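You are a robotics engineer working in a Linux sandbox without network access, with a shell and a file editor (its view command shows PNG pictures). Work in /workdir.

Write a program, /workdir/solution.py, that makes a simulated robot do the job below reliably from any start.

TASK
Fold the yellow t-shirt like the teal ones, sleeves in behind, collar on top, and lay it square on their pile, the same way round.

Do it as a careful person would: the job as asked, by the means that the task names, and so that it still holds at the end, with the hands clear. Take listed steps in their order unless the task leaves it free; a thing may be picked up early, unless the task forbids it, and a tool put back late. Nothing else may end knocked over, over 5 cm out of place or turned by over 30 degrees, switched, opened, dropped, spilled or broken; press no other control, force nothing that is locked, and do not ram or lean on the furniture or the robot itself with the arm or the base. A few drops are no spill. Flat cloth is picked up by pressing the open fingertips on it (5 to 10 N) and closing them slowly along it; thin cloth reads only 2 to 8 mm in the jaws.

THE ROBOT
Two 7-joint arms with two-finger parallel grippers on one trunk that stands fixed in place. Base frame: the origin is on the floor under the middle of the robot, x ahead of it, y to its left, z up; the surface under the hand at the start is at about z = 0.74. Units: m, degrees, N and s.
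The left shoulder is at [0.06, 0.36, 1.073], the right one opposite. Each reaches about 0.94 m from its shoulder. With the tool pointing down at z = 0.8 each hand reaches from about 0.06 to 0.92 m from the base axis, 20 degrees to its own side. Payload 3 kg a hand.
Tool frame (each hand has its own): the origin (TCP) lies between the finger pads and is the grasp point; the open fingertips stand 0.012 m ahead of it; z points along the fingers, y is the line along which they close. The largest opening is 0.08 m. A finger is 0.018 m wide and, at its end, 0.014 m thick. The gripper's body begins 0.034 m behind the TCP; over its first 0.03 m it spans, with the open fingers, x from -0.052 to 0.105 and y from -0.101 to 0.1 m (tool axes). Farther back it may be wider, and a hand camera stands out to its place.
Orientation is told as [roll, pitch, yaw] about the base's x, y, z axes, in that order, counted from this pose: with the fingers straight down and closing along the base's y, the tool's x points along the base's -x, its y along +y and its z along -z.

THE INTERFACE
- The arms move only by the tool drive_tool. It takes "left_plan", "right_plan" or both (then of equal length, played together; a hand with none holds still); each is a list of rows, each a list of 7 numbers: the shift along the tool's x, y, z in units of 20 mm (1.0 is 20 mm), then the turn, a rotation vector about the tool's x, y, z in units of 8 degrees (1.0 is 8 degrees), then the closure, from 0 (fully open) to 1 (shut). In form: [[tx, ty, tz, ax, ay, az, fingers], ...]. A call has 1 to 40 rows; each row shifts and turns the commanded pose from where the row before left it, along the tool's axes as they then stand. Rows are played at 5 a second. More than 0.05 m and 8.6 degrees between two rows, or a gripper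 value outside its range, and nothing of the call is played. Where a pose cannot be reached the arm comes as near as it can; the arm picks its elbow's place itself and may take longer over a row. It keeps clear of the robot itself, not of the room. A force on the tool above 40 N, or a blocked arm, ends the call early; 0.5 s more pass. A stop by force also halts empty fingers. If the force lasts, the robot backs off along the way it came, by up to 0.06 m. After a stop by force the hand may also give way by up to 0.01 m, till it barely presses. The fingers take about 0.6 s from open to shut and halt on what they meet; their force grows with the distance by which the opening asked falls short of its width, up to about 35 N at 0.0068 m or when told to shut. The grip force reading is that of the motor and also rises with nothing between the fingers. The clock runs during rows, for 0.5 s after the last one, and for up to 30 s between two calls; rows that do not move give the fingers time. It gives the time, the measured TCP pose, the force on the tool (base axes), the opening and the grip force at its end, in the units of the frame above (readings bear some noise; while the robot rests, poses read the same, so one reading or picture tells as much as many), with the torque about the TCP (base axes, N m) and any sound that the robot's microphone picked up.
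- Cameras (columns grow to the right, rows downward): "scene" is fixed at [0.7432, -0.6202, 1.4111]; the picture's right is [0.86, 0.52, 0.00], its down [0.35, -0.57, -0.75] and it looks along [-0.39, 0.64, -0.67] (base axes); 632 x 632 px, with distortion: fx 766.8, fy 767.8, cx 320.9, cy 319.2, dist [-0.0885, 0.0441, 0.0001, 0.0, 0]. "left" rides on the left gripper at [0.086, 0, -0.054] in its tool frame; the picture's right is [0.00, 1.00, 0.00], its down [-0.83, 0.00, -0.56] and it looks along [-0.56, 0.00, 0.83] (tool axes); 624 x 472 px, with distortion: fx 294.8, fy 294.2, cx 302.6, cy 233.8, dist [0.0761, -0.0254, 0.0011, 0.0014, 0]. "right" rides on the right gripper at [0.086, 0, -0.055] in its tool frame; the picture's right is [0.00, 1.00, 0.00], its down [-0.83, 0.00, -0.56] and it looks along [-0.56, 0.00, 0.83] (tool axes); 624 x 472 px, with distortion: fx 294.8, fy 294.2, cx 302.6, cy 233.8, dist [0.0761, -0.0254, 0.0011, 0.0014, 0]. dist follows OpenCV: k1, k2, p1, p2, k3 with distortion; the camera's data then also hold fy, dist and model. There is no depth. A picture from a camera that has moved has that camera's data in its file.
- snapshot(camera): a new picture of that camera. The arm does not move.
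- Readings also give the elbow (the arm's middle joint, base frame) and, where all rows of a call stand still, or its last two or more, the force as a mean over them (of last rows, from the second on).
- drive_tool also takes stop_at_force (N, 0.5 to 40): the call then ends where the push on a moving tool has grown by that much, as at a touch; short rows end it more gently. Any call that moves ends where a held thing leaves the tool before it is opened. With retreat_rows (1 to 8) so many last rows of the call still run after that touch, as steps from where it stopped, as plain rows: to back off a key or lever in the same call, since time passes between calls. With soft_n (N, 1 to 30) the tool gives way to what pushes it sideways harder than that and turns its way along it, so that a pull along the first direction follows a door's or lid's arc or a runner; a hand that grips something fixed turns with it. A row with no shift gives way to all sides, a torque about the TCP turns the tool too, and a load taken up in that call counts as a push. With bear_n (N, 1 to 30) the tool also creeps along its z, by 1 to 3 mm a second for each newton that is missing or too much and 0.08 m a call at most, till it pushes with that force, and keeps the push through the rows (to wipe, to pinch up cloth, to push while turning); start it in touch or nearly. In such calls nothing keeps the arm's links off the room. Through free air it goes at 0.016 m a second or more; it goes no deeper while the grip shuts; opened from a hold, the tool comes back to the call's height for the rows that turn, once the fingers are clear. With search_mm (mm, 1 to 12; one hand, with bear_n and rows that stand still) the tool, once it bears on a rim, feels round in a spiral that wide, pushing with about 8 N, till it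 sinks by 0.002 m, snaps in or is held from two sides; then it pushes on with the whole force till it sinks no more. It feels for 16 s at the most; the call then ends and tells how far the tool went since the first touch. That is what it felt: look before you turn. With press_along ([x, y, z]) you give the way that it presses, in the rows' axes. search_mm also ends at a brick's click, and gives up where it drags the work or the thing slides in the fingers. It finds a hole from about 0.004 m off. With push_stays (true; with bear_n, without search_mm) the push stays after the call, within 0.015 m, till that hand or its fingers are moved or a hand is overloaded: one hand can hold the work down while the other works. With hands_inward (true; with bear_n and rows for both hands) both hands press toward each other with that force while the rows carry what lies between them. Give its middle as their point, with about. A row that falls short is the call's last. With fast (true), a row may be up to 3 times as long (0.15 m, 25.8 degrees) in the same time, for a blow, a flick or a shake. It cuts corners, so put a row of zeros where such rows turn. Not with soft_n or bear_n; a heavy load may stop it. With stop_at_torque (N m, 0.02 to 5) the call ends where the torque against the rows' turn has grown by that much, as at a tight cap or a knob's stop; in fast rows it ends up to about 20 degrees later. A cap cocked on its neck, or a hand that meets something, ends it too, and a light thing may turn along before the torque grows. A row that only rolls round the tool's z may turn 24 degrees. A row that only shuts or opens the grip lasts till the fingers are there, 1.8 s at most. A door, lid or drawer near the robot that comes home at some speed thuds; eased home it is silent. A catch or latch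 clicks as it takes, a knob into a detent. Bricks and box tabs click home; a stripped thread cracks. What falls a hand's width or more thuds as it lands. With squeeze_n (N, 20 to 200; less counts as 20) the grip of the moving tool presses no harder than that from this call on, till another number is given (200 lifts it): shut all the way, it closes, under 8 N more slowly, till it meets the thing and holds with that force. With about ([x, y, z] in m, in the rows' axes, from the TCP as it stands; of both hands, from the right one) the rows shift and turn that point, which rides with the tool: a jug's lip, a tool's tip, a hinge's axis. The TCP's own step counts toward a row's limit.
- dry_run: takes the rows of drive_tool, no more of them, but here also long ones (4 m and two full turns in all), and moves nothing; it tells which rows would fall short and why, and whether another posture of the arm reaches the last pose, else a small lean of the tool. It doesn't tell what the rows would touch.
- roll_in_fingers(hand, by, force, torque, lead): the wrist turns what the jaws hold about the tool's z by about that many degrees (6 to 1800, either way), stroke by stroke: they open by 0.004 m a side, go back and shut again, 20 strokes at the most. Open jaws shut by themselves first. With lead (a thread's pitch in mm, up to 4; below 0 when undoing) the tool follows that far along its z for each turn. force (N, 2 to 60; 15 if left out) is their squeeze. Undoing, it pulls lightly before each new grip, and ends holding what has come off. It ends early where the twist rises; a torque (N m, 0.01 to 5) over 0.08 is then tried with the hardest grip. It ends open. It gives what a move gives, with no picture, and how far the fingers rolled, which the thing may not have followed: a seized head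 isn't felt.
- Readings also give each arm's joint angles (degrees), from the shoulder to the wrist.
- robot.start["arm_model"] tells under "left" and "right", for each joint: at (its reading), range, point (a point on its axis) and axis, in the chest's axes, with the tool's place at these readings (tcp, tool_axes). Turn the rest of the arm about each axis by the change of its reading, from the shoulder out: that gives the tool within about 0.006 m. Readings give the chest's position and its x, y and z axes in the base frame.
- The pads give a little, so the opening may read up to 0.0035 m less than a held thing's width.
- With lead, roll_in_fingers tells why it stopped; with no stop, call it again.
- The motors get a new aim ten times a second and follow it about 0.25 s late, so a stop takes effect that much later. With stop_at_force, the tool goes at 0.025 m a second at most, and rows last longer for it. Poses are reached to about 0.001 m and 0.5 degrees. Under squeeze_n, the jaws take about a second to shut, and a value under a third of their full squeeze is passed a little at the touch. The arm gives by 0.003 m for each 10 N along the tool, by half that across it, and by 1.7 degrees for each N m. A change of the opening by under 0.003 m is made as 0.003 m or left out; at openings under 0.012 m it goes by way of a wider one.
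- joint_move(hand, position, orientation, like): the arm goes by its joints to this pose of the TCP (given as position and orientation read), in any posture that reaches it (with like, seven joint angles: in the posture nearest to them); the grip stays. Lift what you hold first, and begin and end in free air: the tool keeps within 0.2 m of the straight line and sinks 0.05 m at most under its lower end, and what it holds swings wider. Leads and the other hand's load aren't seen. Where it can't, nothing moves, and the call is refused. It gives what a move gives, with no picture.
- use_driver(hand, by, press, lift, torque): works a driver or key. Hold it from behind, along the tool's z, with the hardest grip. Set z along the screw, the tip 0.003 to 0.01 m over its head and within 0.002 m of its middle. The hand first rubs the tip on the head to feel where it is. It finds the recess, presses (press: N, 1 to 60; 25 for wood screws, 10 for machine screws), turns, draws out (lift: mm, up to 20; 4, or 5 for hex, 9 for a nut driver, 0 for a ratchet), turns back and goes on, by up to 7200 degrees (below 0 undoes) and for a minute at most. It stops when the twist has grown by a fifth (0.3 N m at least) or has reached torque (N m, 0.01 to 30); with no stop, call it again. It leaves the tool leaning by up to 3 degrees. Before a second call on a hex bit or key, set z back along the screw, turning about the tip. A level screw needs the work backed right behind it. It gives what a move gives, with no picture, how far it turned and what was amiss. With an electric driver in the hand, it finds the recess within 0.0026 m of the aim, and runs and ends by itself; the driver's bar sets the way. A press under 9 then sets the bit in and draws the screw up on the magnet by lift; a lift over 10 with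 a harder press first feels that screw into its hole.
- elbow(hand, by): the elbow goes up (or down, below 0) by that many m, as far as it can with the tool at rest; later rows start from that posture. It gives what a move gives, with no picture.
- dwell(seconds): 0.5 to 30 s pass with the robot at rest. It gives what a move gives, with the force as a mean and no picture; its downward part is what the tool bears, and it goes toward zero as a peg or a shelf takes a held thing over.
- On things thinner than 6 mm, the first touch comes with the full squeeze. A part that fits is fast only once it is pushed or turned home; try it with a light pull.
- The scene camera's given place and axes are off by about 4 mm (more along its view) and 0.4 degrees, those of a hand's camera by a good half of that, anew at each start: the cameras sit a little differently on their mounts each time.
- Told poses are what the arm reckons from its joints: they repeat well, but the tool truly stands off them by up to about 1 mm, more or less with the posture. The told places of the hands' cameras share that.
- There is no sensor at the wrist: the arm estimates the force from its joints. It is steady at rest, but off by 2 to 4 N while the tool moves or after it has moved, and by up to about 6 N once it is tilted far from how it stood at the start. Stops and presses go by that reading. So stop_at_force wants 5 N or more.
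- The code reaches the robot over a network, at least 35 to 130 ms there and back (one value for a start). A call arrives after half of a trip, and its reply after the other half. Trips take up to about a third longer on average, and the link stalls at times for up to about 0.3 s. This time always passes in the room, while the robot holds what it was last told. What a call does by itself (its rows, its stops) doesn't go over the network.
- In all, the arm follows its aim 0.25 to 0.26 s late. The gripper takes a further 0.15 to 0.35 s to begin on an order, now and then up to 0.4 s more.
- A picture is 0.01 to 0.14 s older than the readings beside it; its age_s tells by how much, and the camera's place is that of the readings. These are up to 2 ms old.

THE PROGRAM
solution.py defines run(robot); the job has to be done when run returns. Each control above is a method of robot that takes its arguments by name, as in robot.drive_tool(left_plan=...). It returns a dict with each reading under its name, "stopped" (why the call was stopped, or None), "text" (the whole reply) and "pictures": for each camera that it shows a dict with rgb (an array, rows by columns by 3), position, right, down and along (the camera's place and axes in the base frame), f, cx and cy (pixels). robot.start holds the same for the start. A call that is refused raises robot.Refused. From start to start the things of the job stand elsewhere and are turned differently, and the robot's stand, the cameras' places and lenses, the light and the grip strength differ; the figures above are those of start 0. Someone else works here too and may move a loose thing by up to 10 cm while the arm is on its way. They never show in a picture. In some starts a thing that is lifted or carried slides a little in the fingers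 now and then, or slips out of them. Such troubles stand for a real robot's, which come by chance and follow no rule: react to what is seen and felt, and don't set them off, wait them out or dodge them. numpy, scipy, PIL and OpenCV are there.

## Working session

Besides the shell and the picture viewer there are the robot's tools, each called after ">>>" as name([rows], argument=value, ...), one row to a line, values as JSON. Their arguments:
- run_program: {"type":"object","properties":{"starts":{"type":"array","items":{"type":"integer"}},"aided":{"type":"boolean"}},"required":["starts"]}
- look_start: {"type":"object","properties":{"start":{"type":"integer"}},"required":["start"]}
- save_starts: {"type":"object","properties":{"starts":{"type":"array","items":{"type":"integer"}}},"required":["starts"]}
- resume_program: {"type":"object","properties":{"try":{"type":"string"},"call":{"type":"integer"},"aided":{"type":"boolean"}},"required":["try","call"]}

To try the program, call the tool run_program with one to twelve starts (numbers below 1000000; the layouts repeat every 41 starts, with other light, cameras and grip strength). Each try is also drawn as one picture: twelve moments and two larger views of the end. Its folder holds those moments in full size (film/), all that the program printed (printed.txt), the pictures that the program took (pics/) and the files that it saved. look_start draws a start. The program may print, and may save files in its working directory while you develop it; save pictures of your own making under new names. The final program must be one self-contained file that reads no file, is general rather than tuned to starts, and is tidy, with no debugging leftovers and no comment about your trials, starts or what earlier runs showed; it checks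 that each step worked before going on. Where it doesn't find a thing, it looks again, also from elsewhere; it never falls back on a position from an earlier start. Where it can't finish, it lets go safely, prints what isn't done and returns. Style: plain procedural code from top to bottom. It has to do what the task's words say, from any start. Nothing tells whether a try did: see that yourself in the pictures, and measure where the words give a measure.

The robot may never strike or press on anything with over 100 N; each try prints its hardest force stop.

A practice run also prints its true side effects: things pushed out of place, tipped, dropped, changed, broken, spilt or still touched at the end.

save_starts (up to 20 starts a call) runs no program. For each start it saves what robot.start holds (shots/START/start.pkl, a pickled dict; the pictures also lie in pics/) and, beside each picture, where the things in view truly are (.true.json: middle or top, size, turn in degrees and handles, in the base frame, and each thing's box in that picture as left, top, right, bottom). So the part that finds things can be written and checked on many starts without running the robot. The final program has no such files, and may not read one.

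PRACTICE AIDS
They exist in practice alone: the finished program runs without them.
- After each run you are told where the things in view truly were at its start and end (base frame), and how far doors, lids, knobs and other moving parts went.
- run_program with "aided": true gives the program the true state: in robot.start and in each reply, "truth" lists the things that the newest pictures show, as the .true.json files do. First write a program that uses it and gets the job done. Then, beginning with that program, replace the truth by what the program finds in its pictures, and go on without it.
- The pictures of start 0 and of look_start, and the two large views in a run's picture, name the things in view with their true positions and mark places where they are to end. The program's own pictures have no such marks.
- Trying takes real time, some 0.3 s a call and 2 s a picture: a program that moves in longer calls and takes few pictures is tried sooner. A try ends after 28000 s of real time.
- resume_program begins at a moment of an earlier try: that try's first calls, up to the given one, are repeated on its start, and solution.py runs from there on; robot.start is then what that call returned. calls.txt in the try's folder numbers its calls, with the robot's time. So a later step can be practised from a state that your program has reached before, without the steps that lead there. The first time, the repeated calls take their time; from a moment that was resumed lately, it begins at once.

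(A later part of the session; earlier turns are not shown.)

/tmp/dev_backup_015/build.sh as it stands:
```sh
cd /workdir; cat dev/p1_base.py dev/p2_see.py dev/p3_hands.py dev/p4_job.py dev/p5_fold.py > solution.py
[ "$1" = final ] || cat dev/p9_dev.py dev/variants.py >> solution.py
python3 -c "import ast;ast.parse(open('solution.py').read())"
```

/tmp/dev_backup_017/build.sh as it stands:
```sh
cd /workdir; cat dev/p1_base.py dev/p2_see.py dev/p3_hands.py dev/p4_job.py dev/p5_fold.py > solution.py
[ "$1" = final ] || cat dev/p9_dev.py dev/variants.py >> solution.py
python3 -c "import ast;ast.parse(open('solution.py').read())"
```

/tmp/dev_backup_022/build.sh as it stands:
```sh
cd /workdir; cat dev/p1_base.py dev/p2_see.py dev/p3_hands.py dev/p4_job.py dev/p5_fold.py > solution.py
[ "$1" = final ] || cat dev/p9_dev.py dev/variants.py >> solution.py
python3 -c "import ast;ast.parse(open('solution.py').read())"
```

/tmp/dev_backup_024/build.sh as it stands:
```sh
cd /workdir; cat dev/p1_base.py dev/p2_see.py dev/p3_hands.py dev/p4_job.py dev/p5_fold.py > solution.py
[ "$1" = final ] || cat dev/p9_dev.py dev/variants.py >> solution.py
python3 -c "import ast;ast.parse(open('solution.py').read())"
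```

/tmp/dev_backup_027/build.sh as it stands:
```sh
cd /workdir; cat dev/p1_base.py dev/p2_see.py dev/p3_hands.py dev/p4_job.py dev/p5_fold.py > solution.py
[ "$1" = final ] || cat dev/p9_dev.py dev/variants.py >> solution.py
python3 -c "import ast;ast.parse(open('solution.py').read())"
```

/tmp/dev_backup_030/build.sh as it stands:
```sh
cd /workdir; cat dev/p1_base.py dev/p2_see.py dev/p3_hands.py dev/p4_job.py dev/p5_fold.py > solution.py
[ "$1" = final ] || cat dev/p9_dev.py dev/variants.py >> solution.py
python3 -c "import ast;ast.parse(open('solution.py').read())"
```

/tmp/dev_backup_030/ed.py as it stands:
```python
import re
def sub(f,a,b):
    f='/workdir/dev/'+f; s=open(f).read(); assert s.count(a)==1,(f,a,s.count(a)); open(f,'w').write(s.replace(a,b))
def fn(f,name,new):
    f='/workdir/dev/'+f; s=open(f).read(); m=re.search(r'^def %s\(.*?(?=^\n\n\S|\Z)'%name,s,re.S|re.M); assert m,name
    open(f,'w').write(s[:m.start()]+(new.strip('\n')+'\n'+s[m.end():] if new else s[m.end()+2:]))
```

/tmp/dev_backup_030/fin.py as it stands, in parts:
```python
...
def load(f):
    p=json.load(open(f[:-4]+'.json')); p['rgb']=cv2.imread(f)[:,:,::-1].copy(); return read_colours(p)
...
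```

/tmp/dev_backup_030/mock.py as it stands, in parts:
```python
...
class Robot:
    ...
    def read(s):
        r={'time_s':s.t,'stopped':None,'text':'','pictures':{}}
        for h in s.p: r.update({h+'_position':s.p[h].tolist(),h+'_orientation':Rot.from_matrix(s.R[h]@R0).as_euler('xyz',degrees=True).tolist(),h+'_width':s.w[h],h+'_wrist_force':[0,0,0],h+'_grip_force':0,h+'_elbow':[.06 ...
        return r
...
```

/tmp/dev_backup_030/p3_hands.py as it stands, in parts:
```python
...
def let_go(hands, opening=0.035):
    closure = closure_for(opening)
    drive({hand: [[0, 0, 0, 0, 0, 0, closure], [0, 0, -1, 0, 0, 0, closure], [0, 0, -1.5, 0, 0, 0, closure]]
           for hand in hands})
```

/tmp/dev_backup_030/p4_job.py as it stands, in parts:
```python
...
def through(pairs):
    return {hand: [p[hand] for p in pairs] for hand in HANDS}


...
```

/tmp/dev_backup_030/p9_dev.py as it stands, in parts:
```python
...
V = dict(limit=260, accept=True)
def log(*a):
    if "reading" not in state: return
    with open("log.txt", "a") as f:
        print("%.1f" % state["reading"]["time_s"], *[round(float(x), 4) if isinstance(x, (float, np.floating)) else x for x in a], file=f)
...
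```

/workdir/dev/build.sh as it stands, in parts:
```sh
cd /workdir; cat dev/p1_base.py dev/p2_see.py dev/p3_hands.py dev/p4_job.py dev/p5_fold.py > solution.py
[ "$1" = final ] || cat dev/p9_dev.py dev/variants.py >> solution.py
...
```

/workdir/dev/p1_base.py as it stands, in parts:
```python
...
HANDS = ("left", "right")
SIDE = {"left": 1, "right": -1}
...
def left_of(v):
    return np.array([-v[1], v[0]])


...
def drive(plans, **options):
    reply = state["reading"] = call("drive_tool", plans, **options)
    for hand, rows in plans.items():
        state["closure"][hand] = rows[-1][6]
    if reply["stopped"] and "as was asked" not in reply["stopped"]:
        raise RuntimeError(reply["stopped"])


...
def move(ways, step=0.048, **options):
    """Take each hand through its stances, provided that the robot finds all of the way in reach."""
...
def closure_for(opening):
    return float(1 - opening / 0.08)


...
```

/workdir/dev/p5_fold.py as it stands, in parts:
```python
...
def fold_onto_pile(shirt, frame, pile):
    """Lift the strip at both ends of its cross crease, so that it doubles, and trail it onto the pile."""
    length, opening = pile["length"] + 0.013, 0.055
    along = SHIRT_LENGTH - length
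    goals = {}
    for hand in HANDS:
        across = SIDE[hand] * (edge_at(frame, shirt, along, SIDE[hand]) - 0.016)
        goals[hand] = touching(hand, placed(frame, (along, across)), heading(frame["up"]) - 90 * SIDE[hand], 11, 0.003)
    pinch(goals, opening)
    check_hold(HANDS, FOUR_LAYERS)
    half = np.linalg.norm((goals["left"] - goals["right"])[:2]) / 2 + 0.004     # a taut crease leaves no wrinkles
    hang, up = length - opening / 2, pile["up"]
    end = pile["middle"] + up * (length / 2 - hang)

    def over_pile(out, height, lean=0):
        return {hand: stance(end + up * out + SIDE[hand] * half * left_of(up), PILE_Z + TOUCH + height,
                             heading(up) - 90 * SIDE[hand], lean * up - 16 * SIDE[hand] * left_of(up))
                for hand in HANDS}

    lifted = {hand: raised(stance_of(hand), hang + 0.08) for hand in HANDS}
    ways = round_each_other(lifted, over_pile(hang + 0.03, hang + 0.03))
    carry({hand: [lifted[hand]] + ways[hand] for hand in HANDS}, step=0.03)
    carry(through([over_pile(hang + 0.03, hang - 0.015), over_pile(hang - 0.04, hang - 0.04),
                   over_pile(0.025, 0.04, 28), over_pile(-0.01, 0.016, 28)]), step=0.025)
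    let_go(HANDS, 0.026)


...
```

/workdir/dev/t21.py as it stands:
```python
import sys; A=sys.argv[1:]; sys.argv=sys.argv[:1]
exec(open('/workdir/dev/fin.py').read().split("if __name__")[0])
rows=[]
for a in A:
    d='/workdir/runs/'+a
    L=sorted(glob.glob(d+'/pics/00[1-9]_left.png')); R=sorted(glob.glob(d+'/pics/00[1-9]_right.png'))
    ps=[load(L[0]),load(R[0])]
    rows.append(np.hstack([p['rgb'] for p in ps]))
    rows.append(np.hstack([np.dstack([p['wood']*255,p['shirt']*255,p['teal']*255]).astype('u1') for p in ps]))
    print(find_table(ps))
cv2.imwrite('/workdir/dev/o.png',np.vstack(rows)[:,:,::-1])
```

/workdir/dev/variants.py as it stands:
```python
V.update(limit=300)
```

>>> run_program(starts=[12,53,94,135,176,217,258,299,340,381,422,463], aided=true)

```text
start 12: the program ran to its end; ended at 104 s after 49 calls; force stops 0; side effects: none; picture: runs/032_start12/film.png
truly, at the start (base frame, m): yellow t-shirt middle [0.746, -0.176, 0.766], its own corners (two of the hem, then the upper outer ends) [[0.765, -0.18, 0.741], [0.723, -0.127, 0.741], [0.697, -0.094, 0.745], [0.822, -0.24, 0.741]], the middle of its top edge [0.731, -0.062, 0.741], 24% lying open; folded t-shirt middle [0.672, -0.52, 0.771], turned -72.0 degrees; folded t-shirt middle [0.681, -0.509, 0.75], turned -75.0 degrees
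truly, at the end (base frame, m): yellow t-shirt middle [0.746, -0.176, 0.766], its own corners (two of the hem, then the upper outer ends) [[0.765, -0.18, 0.741], [0.723, -0.127, 0.741], [0.697, -0.094, 0.745], [0.822, -0.24, 0.741]], the middle of its top edge [0.731, -0.062, 0.741], 24% lying open; folded t-shirt middle [0.672, -0.52, 0.771], turned -72.0 degrees; folded t-shirt middle [0.681, -0.509, 0.75], turned -75.0 degrees

start 53: the program ran to its end; ended at 96 s after 46 calls; force stops 0; side effects: none; picture: runs/032_start53/film.png
truly, at the start (base frame, m): yellow t-shirt middle [0.746, -0.176, 0.766], its own corners (two of the hem, then the upper outer ends) [[0.765, -0.18, 0.741], [0.723, -0.127, 0.741], [0.697, -0.094, 0.745], [0.822, -0.24, 0.741]], the middle of its top edge [0.731, -0.062, 0.741], 24% lying open; folded t-shirt middle [0.672, -0.52, 0.771], turned -72.0 degrees; folded t-shirt middle [0.681, -0.509, 0.75], turned -75.0 degrees
truly, at the end (base frame, m): yellow t-shirt middle [0.746, -0.176, 0.766], its own corners (two of the hem, then the upper outer ends) [[0.765, -0.18, 0.741], [0.723, -0.127, 0.741], [0.697, -0.094, 0.745], [0.822, -0.24, 0.741]], the middle of its top edge [0.731, -0.062, 0.741], 24% lying open

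start 94: the program ran to its end; ended at 100 s after 49 calls; force stops 0; side effects: none; picture: runs/032_start94/film.png
truly, at the start (base frame, m): yellow t-shirt middle [0.746, -0.176, 0.766], its own corners (two of the hem, then the upper outer ends) [[0.765, -0.18, 0.741], [0.723, -0.127, 0.741], [0.697, -0.094, 0.745], [0.822, -0.24, 0.741]], the middle of its top edge [0.731, -0.062, 0.741], 24% lying open; folded t-shirt middle [0.672, -0.52, 0.771], turned -72.0 degrees; folded t-shirt middle [0.681, -0.509, 0.75], turned -75.0 degrees
truly, at the end (base frame, m): yellow t-shirt middle [0.746, -0.176, 0.766], its own corners (two of the hem, then the upper outer ends) [[0.765, -0.18, 0.741], [0.723, -0.127, 0.741], [0.697, -0.094, 0.745], [0.822, -0.24, 0.741]], the middle of its top edge [0.731, -0.062, 0.741], 24% lying open; folded t-shirt middle [0.672, -0.52, 0.771], turned -72.0 degrees; folded t-shirt middle [0.681, -0.509, 0.75], turned -75.0 degrees

start 135: the program ran to its end; ended at 80 s after 37 calls; force stops 0; side effects: none; picture: runs/032_start135/film.png
truly, at the start (base frame, m): yellow t-shirt middle [0.746, -0.176, 0.766], its own corners (two of the hem, then the upper outer ends) [[0.765, -0.18, 0.741], [0.723, -0.127, 0.741], [0.697, -0.094, 0.745], [0.822, -0.24, 0.741]], the middle of its top edge [0.731, -0.062, 0.741], 24% lying open; folded t-shirt middle [0.672, -0.52, 0.771], turned -72.0 degrees; folded t-shirt middle [0.681, -0.509, 0.75], turned -75.0 degrees
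truly, at the end (base frame, m): yellow t-shirt middle [0.746, -0.176, 0.766], its own corners (two of the hem, then the upper outer ends) [[0.765, -0.18, 0.741], [0.723, -0.127, 0.741], [0.697, -0.094, 0.745], [0.822, -0.24, 0.741]], the middle of its top edge [0.731, -0.062, 0.741], 24% lying open; folded t-shirt middle [0.672, -0.52, 0.771], turned -72.0 degrees

start 176: the program ran to its end; ended at 83 s after 37 calls; force stops 0; side effects: none; picture: runs/032_start176/film.png
truly, at the start (base frame, m): yellow t-shirt middle [0.746, -0.176, 0.766], its own corners (two of the hem, then the upper outer ends) [[0.765, -0.18, 0.741], [0.723, -0.127, 0.741], [0.697, -0.094, 0.745], [0.822, -0.24, 0.741]], the middle of its top edge [0.731, -0.062, 0.741], 24% lying open; folded t-shirt middle [0.672, -0.52, 0.771], turned -72.0 degrees; folded t-shirt middle [0.681, -0.509, 0.75], turned -75.0 degrees
truly, at the end (base frame, m): yellow t-shirt middle [0.746, -0.176, 0.766], its own corners (two of the hem, then the upper outer ends) [[0.765, -0.18, 0.741], [0.723, -0.127, 0.741], [0.697, -0.094, 0.745], [0.822, -0.24, 0.741]], the middle of its top edge [0.731, -0.062, 0.741], 24% lying open; folded t-shirt middle [0.672, -0.52, 0.771], turned -72.0 degrees; folded t-shirt middle [0.681, -0.509, 0.75], turned -75.0 degrees

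start 217: the program ran to its end; ended at 79 s after 36 calls; force stops 0; side effects: none; picture: runs/032_start217/film.png
truly, at the start (base frame, m): yellow t-shirt middle [0.746, -0.176, 0.766], its own corners (two of the hem, then the upper outer ends) [[0.765, -0.18, 0.741], [0.723, -0.127, 0.741], [0.697, -0.094, 0.745], [0.822, -0.24, 0.741]], the middle of its top edge [0.731, -0.062, 0.741], 24% lying open; folded t-shirt middle [0.672, -0.52, 0.771], turned -72.0 degrees; folded t-shirt middle [0.681, -0.509, 0.75], turned -75.0 degrees
truly, at the end (base frame, m): yellow t-shirt middle [0.746, -0.176, 0.766], its own corners (two of the hem, then the upper outer ends) [[0.765, -0.18, 0.741], [0.723, -0.127, 0.741], [0.697, -0.094, 0.745], [0.822, -0.24, 0.741]], the middle of its top edge [0.731, -0.062, 0.741], 24% lying open; folded t-shirt middle [0.672, -0.52, 0.771], turned -72.0 degrees; folded t-shirt middle [0.681, -0.509, 0.75], turned -75.0 degrees

start 258: the program ran to its end; ended at 85 s after 37 calls; force stops 0; side effects: none; picture: runs/032_start258/film.png
truly, at the start (base frame, m): yellow t-shirt middle [0.746, -0.176, 0.766], its own corners (two of the hem, then the upper outer ends) [[0.765, -0.18, 0.741], [0.723, -0.127, 0.741], [0.697, -0.094, 0.745], [0.822, -0.24, 0.741]], the middle of its top edge [0.731, -0.062, 0.741], 24% lying open; folded t-shirt middle [0.672, -0.52, 0.771], turned -72.0 degrees; folded t-shirt middle [0.681, -0.509, 0.75], turned -75.0 degrees
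truly, at the end (base frame, m): yellow t-shirt middle [0.746, -0.176, 0.766], its own corners (two of the hem, then the upper outer ends) [[0.765, -0.18, 0.741], [0.723, -0.127, 0.741], [0.697, -0.094, 0.745], [0.822, -0.24, 0.741]], the middle of its top edge [0.731, -0.062, 0.741], 24% lying open; folded t-shirt middle [0.672, -0.52, 0.771], turned -72.0 degrees; folded t-shirt middle [0.681, -0.509, 0.75], turned -75.0 degrees

start 299: the program ran to its end; ended at 85 s after 37 calls; force stops 0; side effects: none; picture: runs/032_start299/film.png
truly, at the start (base frame, m): yellow t-shirt middle [0.746, -0.176, 0.766], its own corners (two of the hem, then the upper outer ends) [[0.765, -0.18, 0.741], [0.723, -0.127, 0.741], [0.697, -0.094, 0.745], [0.822, -0.24, 0.741]], the middle of its top edge [0.731, -0.062, 0.741], 24% lying open; folded t-shirt middle [0.672, -0.52, 0.771], turned -72.0 degrees; folded t-shirt middle [0.681, -0.509, 0.75], turned -75.0 degrees
truly, at the end (base frame, m): yellow t-shirt middle [0.746, -0.176, 0.766], its own corners (two of the hem, then the upper outer ends) [[0.765, -0.18, 0.741], [0.723, -0.127, 0.741], [0.697, -0.094, 0.745], [0.822, -0.24, 0.741]], the middle of its top edge [0.731, -0.062, 0.741], 24% lying open; folded t-shirt middle [0.672, -0.52, 0.771], turned -72.0 degrees; folded t-shirt middle [0.681, -0.509, 0.75], turned -75.0 degrees

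start 340: the program ran to its end; ended at 81 s after 38 calls; force stops 0; side effects: none; picture: runs/032_start340/film.png
truly, at the start (base frame, m): yellow t-shirt middle [0.746, -0.176, 0.766], its own corners (two of the hem, then the upper outer ends) [[0.765, -0.18, 0.741], [0.723, -0.127, 0.741], [0.697, -0.094, 0.745], [0.822, -0.24, 0.741]], the middle of its top edge [0.731, -0.062, 0.741], 24% lying open; folded t-shirt middle [0.672, -0.52, 0.771], turned -72.0 degrees; folded t-shirt middle [0.681, -0.509, 0.75], turned -75.0 degrees
truly, at the end (base frame, m): yellow t-shirt middle [0.746, -0.176, 0.766], its own corners (two of the hem, then the upper outer ends) [[0.765, -0.18, 0.741], [0.723, -0.127, 0.741], [0.697, -0.094, 0.745], [0.822, -0.24, 0.741]], the middle of its top edge [0.731, -0.062, 0.741], 24% lying open; folded t-shirt middle [0.672, -0.52, 0.771], turned -72.0 degrees; folded t-shirt middle [0.681, -0.509, 0.75], turned -75.0 degrees

start 381: the program ran to its end; ended at 76 s after 37 calls; force stops 0; side effects: none; picture: runs/032_start381/film.png
truly, at the start (base frame, m): yellow t-shirt middle [0.746, -0.176, 0.766], its own corners (two of the hem, then the upper outer ends) [[0.765, -0.18, 0.741], [0.723, -0.128, 0.741], [0.697, -0.095, 0.745], [0.821, -0.24, 0.741]], the middle of its top edge [0.731, -0.062, 0.741], 24% lying open; folded t-shirt middle [0.672, -0.52, 0.771], turned -72.0 degrees; folded t-shirt middle [0.681, -0.51, 0.75], turned -75.0 degrees
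truly, at the end (base frame, m): yellow t-shirt middle [0.746, -0.176, 0.766], its own corners (two of the hem, then the upper outer ends) [[0.765, -0.18, 0.741], [0.723, -0.128, 0.741], [0.697, -0.095, 0.745], [0.821, -0.24, 0.741]], the middle of its top edge [0.731, -0.062, 0.741], 24% lying open; folded t-shirt middle [0.672, -0.52, 0.771], turned -72.0 degrees; folded t-shirt middle [0.681, -0.51, 0.75], turned -75.0 degrees

start 422: the program ran to its end; ended at 75 s after 35 calls; force stops 0; side effects: none; picture: runs/032_start422/film.png
truly, at the start (base frame, m): yellow t-shirt middle [0.746, -0.176, 0.766], its own corners (two of the hem, then the upper outer ends) [[0.765, -0.18, 0.741], [0.723, -0.127, 0.741], [0.697, -0.094, 0.745], [0.822, -0.24, 0.741]], the middle of its top edge [0.731, -0.062, 0.741], 24% lying open; folded t-shirt middle [0.672, -0.52, 0.771], turned -72.0 degrees; folded t-shirt middle [0.681, -0.509, 0.75], turned -75.0 degrees
truly, at the end (base frame, m): yellow t-shirt middle [0.746, -0.176, 0.766], its own corners (two of the hem, then the upper outer ends) [[0.765, -0.18, 0.741], [0.723, -0.127, 0.741], [0.697, -0.094, 0.745], [0.822, -0.24, 0.741]], the middle of its top edge [0.731, -0.062, 0.741], 24% lying open; folded t-shirt middle [0.672, -0.52, 0.771], turned -72.0 degrees; folded t-shirt middle [0.681, -0.509, 0.75], turned -75.0 degrees

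start 463: the program ran to its end; ended at 84 s after 38 calls; force stops 0; side effects: none; picture: runs/032_start463/film.png
truly, at the start (base frame, m): yellow t-shirt middle [0.746, -0.176, 0.766], its own corners (two of the hem, then the upper outer ends) [[0.765, -0.18, 0.741], [0.723, -0.127, 0.741], [0.697, -0.094, 0.745], [0.822, -0.24, 0.741]], the middle of its top edge [0.731, -0.062, 0.741], 24% lying open; folded t-shirt middle [0.672, -0.52, 0.771], turned -72.0 degrees; folded t-shirt middle [0.681, -0.509, 0.75], turned -75.0 degrees
truly, at the end (base frame, m): yellow t-shirt middle [0.746, -0.176, 0.766], its own corners (two of the hem, then the upper outer ends) [[0.765, -0.18, 0.741], [0.723, -0.127, 0.741], [0.697, -0.094, 0.745], [0.822, -0.24, 0.741]], the middle of its top edge [0.731, -0.062, 0.741], 24% lying open; folded t-shirt middle [0.672, -0.52, 0.771], turned -72.0 degrees; folded t-shirt middle [0.681, -0.509, 0.75], turned -75.0 degrees
```

```bash
cd /workdir && sh dev/build.sh final; cat > dev/t26.py <<'E'
import glob,sys,re
poses=dict(eval(open('/workdir/dev/poses.txt').read())); out={}
for f in glob.glob(f'/workdir/runs/{sys.argv[1]}_start*/log.txt'):
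    for part in open(f).read().split('#### layout ')[1:]:
        lay=int(part.split()[0]); lines=part.split('\n')[1:]; out[lay]=lines
for lay,lines in sorted(out.items()):
    if sys.argv[2:]:
        if str(lay) in sys.argv[2:]: print(lay,poses[lay]); print('\n'.join(re.sub(r'\s+',' ',l).replace('. ',' ')[:330] for l in lines[3:]))
        continue
    ts=[float(l.split()[0]) for l in lines if ' J ' in l]
    print(lay,poses[lay][:3],[round(b-a,1) for a,b in zip(ts,ts[1:])][2:],*[l.split()[1]+':'+' '.join(l.split()[2:4 if 'trouble' in l else 3]) for l in lines if re.search('trouble|DRY|REGAIN',l)])
E
python3 dev/t26.py 032; python3 dev/t26.py 032 6
```

```text
0 [0.568, -0.346, 27.451] [5.9, 3.7, 2.0] REGAIN:left
1 [0.68, -0.2, 1.364] [6.8, 4.8, 2.5] REGAIN:right
2 [0.497, -0.372, -8.544] [7.1, 4.4, 2.0] REGAIN:left
3 [0.58, -0.298, -8.086] [7.3, 5.2, 2.3] REGAIN:left
4 [0.614, -0.312, 9.099] [7.1, 4.3, 2.0] REGAIN:left REGAIN:right
5 [0.459, -0.427, -1.741] [7.3, 4.5, 2.5] REGAIN:left
6 [0.512, -0.38, 22.072] [6.7, 4.1, 2.1] DRY:left trouble:stopped in REGAIN:left REGAIN:right
7 [0.567, -0.346, 29.09] [6.7, 4.4, 2.3] REGAIN:left
8 [0.578, -0.362, 20.958] [6.4, 3.7, 1.8] REGAIN:left
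9 [0.519, -0.391, 9.921] [6.5, 4.0, 1.9] REGAIN:left
10 [0.713, -0.217, 16.058] [7.0, 4.6, 1.9]
11 [0.596, -0.24, -20.065] [6.9, 6.9, 2.0] trouble:the left REGAIN:left REGAIN:right
12 [0.61, -0.345, 17.52] [7.5, 4.7, 2.8] REGAIN:left REGAIN:right
13 [0.522, -0.368, 23.501] [7.2, 4.4, 2.1] REGAIN:left
14 [0.683, -0.165, -8.02] [6.6, 5.4, 2.2] REGAIN:right REGAIN:right
15 [0.593, -0.33, 32.389] [7.1, 3.9, 2.8] REGAIN:left REGAIN:right
16 [0.572, -0.347, 11.733] [7.0, 4.1, 2.8] REGAIN:left
17 [0.59, -0.363, 15.615] [6.8, 4.1, 2.5] REGAIN:right REGAIN:left
18 [0.58, -0.282, -13.304] [7.6, 7.0] DRY:right trouble:right hand REGAIN:left REGAIN:right
19 [0.506, -0.299, -27.296] [6.8, 6.2] DRY:right trouble:right hand REGAIN:left REGAIN:right
20 [0.586, -0.301, -2.856] [7.3, 4.5, 2.0] REGAIN:right REGAIN:left
21 [0.608, -0.33, 14.394] [7.0, 4.1, 1.9] REGAIN:left REGAIN:right
22 [0.58, -0.258, -21.838] [7.0, 7.5] DRY:right trouble:right hand REGAIN:left REGAIN:right
23 [0.519, -0.38, 21.027] [6.6, 4.4, 1.8] REGAIN:left
24 [0.499, -0.353, -14.875] [7.5, 4.9, 1.8] REGAIN:left
25 [0.642, -0.194, -17.067] [7.0, 5.0, 1.9]
26 [0.424, -0.28, 34.145] [4.8, 5.9, 1.9] REGAIN:left REGAIN:right
27 [0.652, -0.173, -22.275] [7.1, 5.7, 2.0] REGAIN:right
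28 [0.545, -0.285, -25.91] [7.0, 7.8, 2.5] REGAIN:right
29 [0.537, -0.311, -19.092] [7.3, 6.7, 2.2]
30 [0.646, -0.307, 14.578] [6.8, 4.6, 1.9] REGAIN:left
31 [0.525, -0.252, -33.576] [7.0, 8.3, 1.9] REGAIN:left REGAIN:right
32 [0.539, -0.359, 21.803] [6.4, 3.6, 2.0] REGAIN:left REGAIN:right
33 [0.577, -0.339, 1.768] [7.1, 4.5, 2.5] REGAIN:left
34 [0.63, -0.331, 18.413] [7.6, 4.6, 2.0] REGAIN:left
35 [0.519, -0.379, 5.177] [6.8, 4.2, 1.8] REGAIN:left REGAIN:right
36 [0.513, -0.384, -0.052] [7.2, 6.2] DRY:right trouble:right hand REGAIN:left REGAIN:right
39 [0.731, -0.167, 11.88] [7.0, 4.8, 1.9]
40 [0.599, -0.246, -16.24] [7.0, 5.0, 1.8]
6 [0.512, -0.38, 22.072, 0.383, 0.03]
2.7 J [ 52 9 -29 150 39 15 -64.] [ 15 46 30 90 -12 49 -85.] [0.1659, 0.2889, 1.3741] [0.3159, -0.2488, 1.2421] time_s: 6.4
6.4 10 fast l [0.493 0.211 0.858] [-50 8 -9.] w80.1 F[-0 0 -1.] r [0.581 0.107 0.859] [130 -8 9.] w80.1 F[-1 -1 0.] 
6.4 J [ 54 50 -12 56 18 58 -28.] [ -25 19 20 100 8 69 -121.] [0.2471, 0.134, 1.217] [0.2331, -0.409, 1.346] time_s: 13.1
13.1 28 l [ 0.617 -0.259 1.03 ] [-68 8 -17.] w80.1 F[0 0 1.] r [ 0.674 -0.393 1.025] [112 -6 15.] w80.1 F[ 1 1 -1.] 
13.1 J [ 93 63 -35 77 0 33 11.] [ -48 13 26 150 71 27 -203.] [0.088, 0.046, 1.157] [0.1829, -0.4442, 1.364] time_s: 17.2
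17.2 15 l [ 0.396 -0.349 0.813] [-68 32 -5.] w80.1 F[-1 -1 1.] r [ 0.45 -0.484 0.813] [112 20 25.] w80.1 F[ 0 -1 2.] 
17.2 J [ 97 57 -36 82 -1 35 12.] [ -50 3 23 153 64 34 -197.] [0.0699, 0.055, 1.1889] [0.1452, -0.4119, 1.384] time_s: 19.3
19.3 3 l [ 0.372 -0.346 0.85 ] [-68 32 -5.] w25.7 F[ 0 -1 -0.] r [ 0.434 -0.505 0.855] [112 20 25.] w26.4 F[ 0 -1 2.] left hand out of reach, approached as far as the arm can: row 3 (row 3: the arm would meet the other arm; short by 0.006 m and 0.0 degrees)
19.3 DRY left hand would fall short: row 1 (row 1: the arm would meet the other arm; short by 0.073 m and 0.0 degrees; another posture of the arm reaches the last pose)
19.3 J [ 97 57 -36 82 -1 35 12.] [ -50 3 23 154 63 34 -197.] [0.0699, 0.055, 1.1889] [0.1452, -0.4119, 1.384] time_s: 20.5
20.5 11 fast l [ 0.372 -0.346 0.85 ] [-68 32 -4.] w80.1 F[-1 -1 1.] r [ 0.434 -0.504 0.856] [112 20 25.] w65.6 F[-1 1 0.] stopped in row 1 (left hand): the arm was blocked (arm near the other arm); the commanded pose is now the measured one left hand out of reach, approached as far as the arm can: row 1 (row 1: the arm would mee
20.5 trouble stopped in row 1 (left hand): the arm was blocked (arm near the other arm); the commanded pose is now the measured one
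24.2 REGAIN left [0.0699, 0.055, 1.1889] [-0.0971, 0.4389, 1.3491] 3.7 True [13.1, -44.4, -30.1, 145.8, -21.3, 75.4, -4.0] None
29.2 REGAIN right [0.1452, -0.4119, 1.384] [0.1701, -0.3642, 1.3798] 5.0 True [-17.2, 5.4, 20.9, 108.4, -8.2, 86.9, -16.0] None
29.2 
```

```bash
cd /workdir && python3 dev/t26.py 032 11 18 19 22 36 31 | grep -v REGAIN | grep -v ' fast '; python3 -c "
import pickle; s=pickle.load(open('shots/0/start.pkl','rb')); m=s['arm_model']['right']; print(type(m)); print([j['range'] for j in (m['joints'] if isinstance(m,dict) and 'joints' in m else [])] or m)" | cut -c1-900
```

```text
11 [0.596, -0.24, -20.065, 0.387, 0.03]
2.0 J [ 36 8 -14 150 32 14 -59.] [ 16 46 29 90 -11 49 -86.] [0.1719, 0.303, 1.3741] [0.3151, -0.246, 1.242] time_s: 4.7
4.7 J [ 38 59 3 51 26 28 -90.] [-17 18 15 104 14 54 -80.] [0.3049, 0.1658, 1.1671] [0.2302, -0.3902, 1.3501] time_s: 11.6
11.6 31 l [ 0.757 -0.221 1.027] [-110 24 -40.] w79.9 F[-3 -2 -1.] r [ 0.707 -0.358 1.026] [70 6 15.] w79.9 F[-1 -0 0.] 
11.6 J [ 44 41 4 115 7 -8 -71.] [ -69 39 64 149 -135 28 43.] [0.251, 0.1699, 1.2572] [0.2111, -0.5461, 1.2951] time_s: 18.5
18.5 20 l [ 0.53 -0.14 0.812] [-110 21 -25.] w79.9 F[-1 -2 0.] r [ 0.481 -0.275 0.813] [70 32 5.] w79.9 F[ 0 -2 2.] 
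18.5 J [ 42 32 5 123 6 -7 -71.] [ -82 28 77 155 -131 20 45.] [0.231, 0.1932, 1.2961] [0.1641, -0.5111, 1.3429] time_s: 20.5
20.5 3 l [ 0.514 -0.119 0.855] [-110 21 -25.] w25.9 F[-0 -3 -0.] r [ 0.454 -0.28 0.855] [70 32 5.] w25.9 F[ 0 -2 3.] 
20.5 J [ -9 -9 33 147 32 25 -71.] [ 14 3 -15 133 -165 -27 120.] [0.086, 0.319, 1.396] [0.1581, -0.3588, 1.3838] time_s: 25.4
25.4 trouble the left hand fell short
32.8 
18 [0.58, -0.282, -13.304, 0.35, 0.03]
31.4 J [ 69 6 -43 155 42 13 -64.] [ 11 44 35 98 -16 46 -81.] [0.146, 0.295, 1.3811] [0.3119, -0.261, 1.2559] time_s: 34.4
34.4 J [ 49 59 -14 51 47 29 -91.] [-28 20 24 102 9 58 -86.] [0.281, 0.1389, 1.1679] [0.2319, -0.4119, 1.346] time_s: 42.0
42.0 33 l [ 0.736 -0.246 1.027] [-103 25 -42.] w80.1 F[-1 1 -0.] r [ 0.704 -0.386 1.026] [77 4 15.] w80.1 F[-1 -0 0.] 
42.0 J [ 65 44 -10 109 28 -4 -72.] [ -92 58 68 153 -134 32 10.] [0.1919, 0.114, 1.2419] [0.124, -0.649, 1.211] time_s: 49.0
49.0 20 l [ 0.503 -0.19 0.813] [-103 24 -22.] w80.1 F[ 2 -1 3.] r [ 0.469 -0.329 0.814] [77 31 9.] w80.1 F[-0 -1 3.] 
49.0 J [ 68 36 -12 117 28 -4 -72.] [-103 51 77 159 -126 27 7.] [0.1709, 0.134, 1.281] [0.0809, -0.6281, 1.259] time_s: 51.6
51.6 3 l [ 0.484 -0.172 0.854] [-103 24 -22.] w25.7 F[-2 1 0.] r [ 0.444 -0.337 0.856] [77 31 9.] w25.7 F[-1 -1 -0.] 
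51.6 DRY right hand would fall short: row 4, 5, 6, 7, 8, 9 (row 4: joint 5, 6 at its end (1 is at the shoulder); short by 0.039 m and 14.0 degrees; another posture of the arm reaches the last pose)
51.6 trouble right hand would fall short: row 4, 5, 6, 7, 8, 9 (row 4: joint 5, 6 at its end (1 is at the shoulder); short by 0.039 m and 14.0 degrees; another posture of the arm reaches the last pose)
60.5 
19 [0.506, -0.299, -27.296, 0.383, -0.044]
24.8 J [ 47 11 -17 146 31 14 -48.] [ -3 44 43 102 -22 47 -83.] [0.172, 0.2742, 1.368] [0.3261, -0.3191, 1.258] time_s: 27.6
27.6 J [ 46 56 1 54 28 31 -90.] [-44 1 33 126 20 50 -86.] [0.2728, 0.1379, 1.1811] [0.144, -0.3789, 1.388] time_s: 34.4
34.4 30 l [ 0.666 -0.302 1.025] [-118 17 -41.] w79.9 F[-1 1 1.] r [ 0.602 -0.429 1.027] [63 7 14.] w79.9 F[-1 2 -0.] 
34.4 J [ 52 40 4 117 8 -9 -71.] [ -36 26 58 149 111 -28 -158.] [0.2209, 0.148, 1.2619] [0.2468, -0.4079, 1.337] time_s: 40.6
40.6 20 l [ 0.453 -0.192 0.813] [-117 18 -27.] w79.9 F[0 1 0.] r [ 0.388 -0.319 0.812] [63 6 -2.] w79.9 F[-0 -2 -2.] 
40.6 J [ 51 31 5 124 8 -8 -71.] [ -49 21 71 147 129 -32 -177.] [0.2018, 0.1738, 1.3] [0.2098, -0.413, 1.358] time_s: 42.5
42.5 3 l [ 0.438 -0.17 0.856] [-117 18 -27.] w26.0 F[0 1 2.] r [ 0.383 -0.317 0.862] [63 6 -2.] w25.9 F[ 1 0 -1.] 
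42.5 DRY right hand would fall short: row 1, 2, 3, 4, 5, 6, 7, 8, 9 (row 1: joint 6, 7 at its end (1 is at the shoulder); short by 0.047 m and 7.0 degrees; another posture of the arm reaches the last pose)
42.5 trouble right hand would fall short: row 1, 2, 3, 4, 5, 6, 7, 8, 9 (row 1: joint 6, 7 at its end (1 is at the shoulder); short by 0.047 m and 7.0 degrees; another posture of the arm reaches the last pose)
51.1 
22 [0.58, -0.258, -21.838, 0.379, 0.03]
23.5 J [ 58 9 -34 150 42 15 -66.] [ 8 49 38 91 -21 50 -80.] [0.1609, 0.285, 1.374] [0.329, -0.2679, 1.234] time_s: 26.4
26.4 J [ 45 59 -8 50 42 27 -98.] [-34 16 31 109 9 53 -78.] [0.2891, 0.1461, 1.1641] [0.213, -0.4111, 1.357] time_s: 33.4
33.4 32 l [ 0.742 -0.244 1.028] [-112 26 -43.] w79.8 F[0 6 2.] r [ 0.687 -0.378 1.024] [69 6 15.] w80.1 F[0 2 1.] 
33.4 J [ 45 41 5 114 9 -8 -73.] [ -78 45 68 153 -136 33 38.] [0.246, 0.1641, 1.2561] [0.1849, -0.5821, 1.277] time_s: 40.9
40.9 22 l [ 0.516 -0.156 0.813] [-112 20 -25.] w79.8 F[0 5 3.] r [ 0.465 -0.289 0.813] [68 32 4.] w80.1 F[-1 3 1.] 
40.9 J [ 44 32 6 122 8 -7 -73.] [ -91 36 82 160 -130 27 38.] [0.2269, 0.189, 1.2958] [0.1369, -0.557, 1.322] time_s: 42.8
42.8 3 l [ 0.5 -0.135 0.856] [-112 20 -25.] w25.5 F[1 4 2.] r [ 0.438 -0.292 0.855] [68 32 4.] w25.5 F[-0 2 0.] 
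42.8 DRY right hand would fall short: row 5, 6, 7, 8, 9, 10, 11 (row 5: joint 6, 7 at its end (1 is at the shoulder); short by 0.011 m and 5.0 degrees; another posture of the arm reaches the last pose)
42.8 trouble right hand would fall short: row 5, 6, 7, 8, 9, 10, 11 (row 5: joint 6, 7 at its end (1 is at the shoulder); short by 0.011 m and 5.0 degrees; another posture of the arm reaches the last pose)
50.0 
31 [0.525, -0.252, -33.576, 0.385, 0.03]
53.9 J [ 55 10 -32 149 41 16 -65.] [ 14 46 31 90 -14 49 -84.] [0.1658, 0.2838, 1.373] [0.319, -0.251, 1.24] time_s: 57.5
57.5 J [ 50 56 -13 52 39 41 -100.] [-21 -0 14 128 20 47 -76.] [0.2699, 0.136, 1.1839] [0.1411, -0.369, 1.3891] time_s: 64.5
64.5 32 l [ 0.682 -0.272 1.027] [-124 14 -37.] w79.8 F[0 0 1.] r [ 0.606 -0.392 1.027] [57 8 13.] w79.9 F[-2 3 0.] 
64.5 J [ 31 40 16 121 -11 -10 -72.] [-100 -20 125 170 -6 -18 -22.] [0.2741, 0.206, 1.2659] [0.153, -0.2199, 1.3531] time_s: 72.8
72.8 20 l [ 0.485 -0.14 0.813] [-124 14 -29.] w79.8 F[ 0 -1 0.] r [ 0.406 -0.258 0.812] [56 21 -6.] w79.9 F[ 0 -2 -1.] 
72.8 J [ 25 31 20 128 -12 -8 -71.] [-48 -15 80 175 11 -7 -34.] [0.2562, 0.235, 1.3019] [0.076, -0.2559, 1.382] time_s: 74.7
74.7 3 l [ 0.473 -0.115 0.854] [-124 14 -29.] w26.5 F[-1 0 0.] r [ 0.389 -0.253 0.858] [56 21 -6.] w26.0 F[ 1 0 -2.] 
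74.7 J [-67 -48 35 145 25 78 -48.] [-60 12 68 109 3 82 42.] [0.0291, 0.168, 1.336] [0.1751, -0.4049, 1.3747] time_s: 79.1

36 [0.513, -0.384, -0.052, 0.383, 0.03]
76.9 J [ 58 10 -34 149 42 16 -65.] [ 6 51 42 90 -25 52 -78.] [0.1639, 0.283, 1.3729] [0.3371, -0.2759, 1.224] time_s: 80.0
80.0 J [ 55 57 -13 54 36 31 -64.] [ -48 17 38 107 6 62 -104.] [0.2531, 0.1189, 1.1799] [0.2018, -0.4429, 1.355] time_s: 87.2
87.2 32 l [ 0.656 -0.312 1.028] [-90 20 -39.] w80.1 F[-0 2 1.] r [ 0.656 -0.456 1.026] [90 -0 16.] w79.8 F[-0 -1 1.] 
87.2 J [ 94 58 -34 92 20 13 -29.] [-110 50 57 153 -114 8 -39.] [0.0871, 0.0539, 1.1841] [0.0319, -0.637, 1.2441] time_s: 93.4
93.4 17 l [ 0.417 -0.313 0.813] [-90 28 -16.] w80.1 F[-1 0 1.] r [ 0.418 -0.454 0.812] [90 28 16.] w79.8 F[-1 2 -2.] 
93.4 J [ 99 50 -37 100 18 14 -28.] [-103 25 51 157 -105 -13 -40.] [0.0651, 0.07, 1.2238] [0.081, -0.55, 1.3379] time_s: 96.3
96.3 3 l [ 0.394 -0.301 0.855] [-90 28 -16.] w25.8 F[1 2 0.] r [ 0.394 -0.468 0.855] [90 28 16.] w26.0 F[ 0 0 -2.] 
96.3 DRY right hand would fall short: row 3, 4, 5, 6, 7, 8, 9, 10, 11 (row 3: joint 5, 6 at its end (1 is at the shoulder); short by 0.008 m and 3.0 degrees; another posture of the arm reaches the last pose)
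96.3 trouble right hand would fall short: row 3, 4, 5, 6, 7, 8, 9, 10, 11 (row 3: joint 5, 6 at its end (1 is at the shoulder); short by 0.008 m and 3.0 degrees; another posture of the arm reaches the last pose)

<class 'dict'>
{'at': [-5.16, -15.99, 0.72, 139.06, 0.21, 56.97, -4.66], 'range': [[-164.0, 164.0], [-99.0, 99.0], [-164.0, 164.0], [6.0, 174.0], [-164.0, 164.0], [-33.0, 179.0], [-209.0, 119.0]], 'point': [[0.06, -0.36, 0.0], [0.06, -0.36, 0.0], [-0.0267, -0.3522, 0.3038], [0.0524, -0.3583, 0.3265], [0.418, -0.3873, 0.1861], [0.418, -0.3873, 0.1861], [0.5057, -0.3944, 0.0791]], 'axis': [[0.0, 0.0, 1.0], [0.0899, 0.996, 0.0], [-0.2744, 0.0248, 0.9613], [0.0779, 0.997, -0.0034], [0.8353, -0.0672, -0.5456], [0.0799, 0.9968, -0.0003], [-0.0006, -0.0003, -1.0]], 'slides': [False, False, False, False, False, False, False], 'tcp': [0.5056, -0.3944, -0.0209], 'tool_axes': [[-1.0, -0.0012, 0.0006], [-0.0012, 1.0, -0.0003], [-0.0006, -0.0003, -1.0]]}
```

```bash
cd /workdir && python3 dev/t21.py 027_start75 030_start1026 && python3 -c "
import cv2;i=cv2.imread('/workdir/dev/o.png');cv2.imwrite('/workdir/dev/o3.png',cv2.resize(i,None,fx=.5,fy=.5,interpolation=cv2.INTER_AREA))"
python3 - <<'E'
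exec(open('dev/ed.py').read())
sub('p5_fold.py','''                   over_pile(0.025, 0.04, 28), over_pile(-0.01, 0.016, 28)]), step=0.025)
    let_go(HANDS, 0.026)
''','''                   over_pile(0.025, 0.04), over_pile(V["out"], V["z"])]), step=0.025)
    # The loosened fingers stroke the fold over backward as they leave it.
    drive({hand: [[0, 0, 0, 0, 0, 0, closure_for(V["open"])]] for hand in HANDS})
    move(through([over_pile(V["out"] - V["back"], V["z"] + V["up"]), over_pile(V["out"] - V["back"], 0.065)]), step=0.015)
''')
sub('p5_fold.py','def over_pile(out, height, lean=0):','def over_pile(out, height):')
sub('p5_fold.py','''lean * up - 16 * SIDE[hand] * left_of(up))
                for hand in HANDS}''','''-16 * SIDE[hand] * left_of(up)) for hand in HANDS}''')
E
echo 'V.update(limit=900, open=0.02, z=0.014, out=-0.002, back=0.024, up=0.018, side="stop")' > dev/variants.py; sh dev/build.sh; diff /tmp/dev_backup_027/p5_fold.py dev/p5_fold.py; cat dev/side.py
```

```text
{'near': np.float64(0.4479999999999993), 'far': np.float64(1.0279999999999998), 'left': np.float64(0.46599999999999975)}
{'near': np.float64(0.4479999999999993), 'far': np.float64(1.0399999999999998), 'left': np.float64(0.5179999999999998)}
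60c60
<     faults = [abs(strip["length"] - SHIRT_LENGTH) / 0.03, np.abs(local_of(frame, emblem) - PRINT_AT).max() / 0.023,
---
>     faults = [abs(strip["length"] - SHIRT_LENGTH) / 0.018, np.abs(local_of(frame, emblem) - PRINT_AT).max() / 0.023,
122c122
<     length, opening = pile["length"] + 0.017, 0.055
---
>     length, opening = pile["length"] + 0.013, 0.055
141,143c141,145
<     carry(through([over_pile(hang + 0.03, hang - 0.015), over_pile(hang - 0.04, hang - 0.04), over_pile(0.025, 0.04),
<                    over_pile(0, 0.012)]), step=0.025)
<     let_go(HANDS, 0.05)
---
>     carry(through([over_pile(hang + 0.03, hang - 0.015), over_pile(hang - 0.04, hang - 0.04),
>                    over_pile(0.025, 0.04), over_pile(V["out"], V["z"])]), step=0.025)
>     # The loosened fingers stroke the fold over backward as they leave it.
>     drive({hand: [[0, 0, 0, 0, 0, 0, closure_for(V["open"])]] for hand in HANDS})
>     move(through([over_pile(V["out"] - V["back"], V["z"] + V["up"]), over_pile(V["out"] - V["back"], 0.065)]), step=0.015)
155c157
<     size = np.array([room["pile"]["length"], room["pile"]["width"]]) + 0.008     # with the pile's rounded sides
---
>     size = np.array([room["pile"]["length"], room["pile"]["width"]]) + 0.01     # with the pile's rounded sides
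232c234
<     edge, front = corners_of(look_at_pile(find_pile))[:, 1].max(), max(room["near"] + 0.035, 0.35)
---
>     edge, front = corners_of(look_at_pile(find_pile))[:, 1].max(), np.clip(room["near"] + 0.035, 0.35, 0.487)
import sys,glob,pickle
exec(open('/workdir/dev/p1_base.py').read()); exec(open('/workdir/dev/p2_see.py').read())
tiles=[]
for run in sys.argv[1:]:
 for d in sorted(glob.glob(f'/workdir/runs/{run}_start*'),key=lambda s:int(s.split('start')[-1].split('_')[0])):
  for f in sorted(glob.glob(d+'/side*.pkl'))[:1]:
    pics,T,rm,pile=pickle.load(open(f.replace('side','packet'),'rb'))
    A,B=np.meshgrid(np.arange(-0.15,0.15,.001),np.arange(0.125,-0.125,-.001)); P=placed(frame_of(pile),np.stack([A,B],-1))
    im=cv2.remap(pics[0]['rgb'],*pixels_of(pics[0],P[...,0],P[...,1],.805),cv2.INTER_CUBIC)
    y=[t for t in T or [] if t['name'][0]=='y']
    cv2.putText(im,run+' '+d.split('start')[-1]+(' %.3f'%y[0]['top_z'] if y else ''),(3,12),0,.42,(255,255,255))
    q=pickle.load(open(f,'rb'))[0][0]; A,Z=np.meshgrid(np.arange(-0.15,0.15,.001),np.arange(0.87,0.73,-.001)); P=placed(frame_of(pile),np.stack([A,0*A+.09],-1))
    tiles.append(np.vstack([im,cv2.remap(q['rgb'],*pixels_of(q,P[...,0],P[...,1],Z),cv2.INTER_CUBIC)]))
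n=min(4,len(tiles))
while len(tiles)%n: tiles.append(tiles[0]*0)
cv2.imwrite('/workdir/dev/o.png',np.vstack([np.hstack(tiles[i:i+n]) for i in range(0,len(tiles),n)])[:,:,::-1])
```

View /workdir/dev/o3.png

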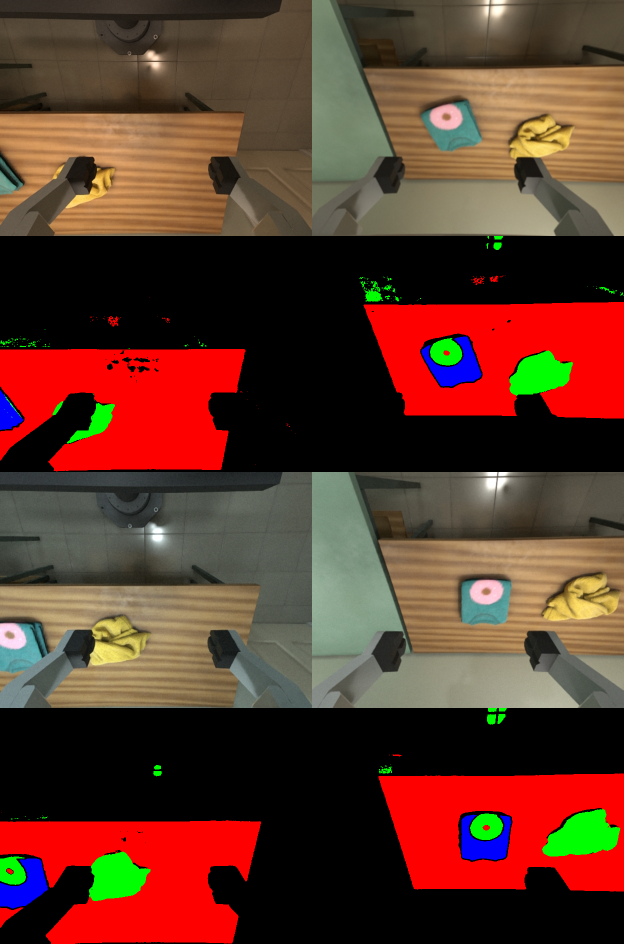

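>>> resume_program(try="027_start77", call=147, aided=true)

```text
start 77: the program ran to its end; ended at 291 s after 36 calls; force stops 0; side effects: tee pile was pushed out of place; picture: runs/033_start77/film.png
truly, at the start (base frame, m): yellow t-shirt middle [0.612, -0.09, 0.766], its own corners (two of the hem, then the upper outer ends) [[0.627, -0.102, 0.741], [0.61, -0.037, 0.741], [0.599, 0.004, 0.745], [0.654, -0.179, 0.741]], the middle of its top edge [0.644, 0.02, 0.741], 24% lying open; folded t-shirt middle [0.513, -0.502, 0.771], turned -91.0 degrees; folded t-shirt middle [0.523, -0.5, 0.75], turned -93.0 degrees
truly, at the end (base frame, m): yellow t-shirt middle [0.499, -0.385, 0.797], its own corners (two of the hem, then the upper outer ends) [[0.575, -0.338, 0.8], [0.594, -0.414, 0.791], [0.536, -0.382, 0.791], [0.518, -0.348, 0.814]], the middle of its top edge [0.608, -0.389, 0.785], 27% lying open; folded t-shirt middle [0.51, -0.384, 0.771], turned -88.0 degrees; folded t-shirt middle [0.522, -0.387, 0.75], turned -89.0 degrees
LIMIT
```

```bash
cd /workdir; python3 dev/side.py 028 029 033; tail -14 runs/033_start77/log.txt | cut -c1-200
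```

```text
255.8     6 fast l [0.479 0.219 1.169] [-0. -8.  0.] w79.9 F[-0.  1.  0.] r [ 0.48  -0.119  1.171] [-0. -8.  0.] w79.9 F[ 1. -0. -0.] 
255.8 LOOK 1 (0.773, 0.48)
255.8 == fold_onto_pile
259.9     12 fast l [0.491 0.209 0.764] [-48.   8.  -9.] w54.7 F[1. 1. 0.] r [0.58  0.108 0.763] [132.  -8.   9.] w55.1 F[ 1.  1. -1.] 
269.9     20 bear_n l [0.493 0.207 0.757] [-48.   8.  -9.] w6.5 F[-0.  1.  8.] r [0.58  0.111 0.757] [132.  -8.   9.] w6.8 F[ 2. -0.  8.] 
276.9     32 l [ 0.648 -0.309  1.022] [-87.  16. -34.] w6.1 F[ 1.  1. -0.] r [ 0.658 -0.451  1.022] [94. -1. 16.] w6.8 F[1. 2. 0.] 
280.7     16 l [ 0.419 -0.322  0.811] [-87.   1. -16.] w6.1 F[2. 1. 1.] r [ 0.426 -0.462  0.811] [93. -1. 16.] w6.8 F[2. 1. 0.] 
281.8     1 l [ 0.418 -0.321  0.811] [-87.   1. -16.] w20.2 F[ 0.  2. -0.] r [ 0.426 -0.462  0.811] [93. -1. 16.] w20.2 F[ 1. -0.  0.] 
283.4     5 l [ 0.394 -0.322  0.862] [-87.   1. -16.] w20.2 F[ 1.  0. -1.] r [ 0.401 -0.464  0.862] [93. -1. 16.] w20.2 F[ 3.  0. -0.] 
286.4     11 fast l [0.383 0.501 1.116] [-0. -0. -0.] w79.6 F[ 1.  0. -1.] r [ 0.571 -0.382  1.08 ] [  3. -21.  -1.] w79.6 F[ 0.  1. -0.] 
286.4 packet 0.7017
288.4     5 fast l [0.38 0.5  1.12] [0. 0. 0.] w79.6 F[-1.  1. -0.] r [ 0.38  -0.502  1.12 ] [ 0. -0.  0.] w79.6 F[0. 0. 0.] 
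291.3     11 fast l [ 0.5   -0.237  0.889] [-87.   1. -30.] w79.6 F[-1.  1. -1.] 
291.3 END {'limit': 900, 'accept': True, 'open': 0.02, 'z': 0.014, 'out': -0.002, 'back': 0.024, 'up': 0.018, 'side': 'stop'}
```

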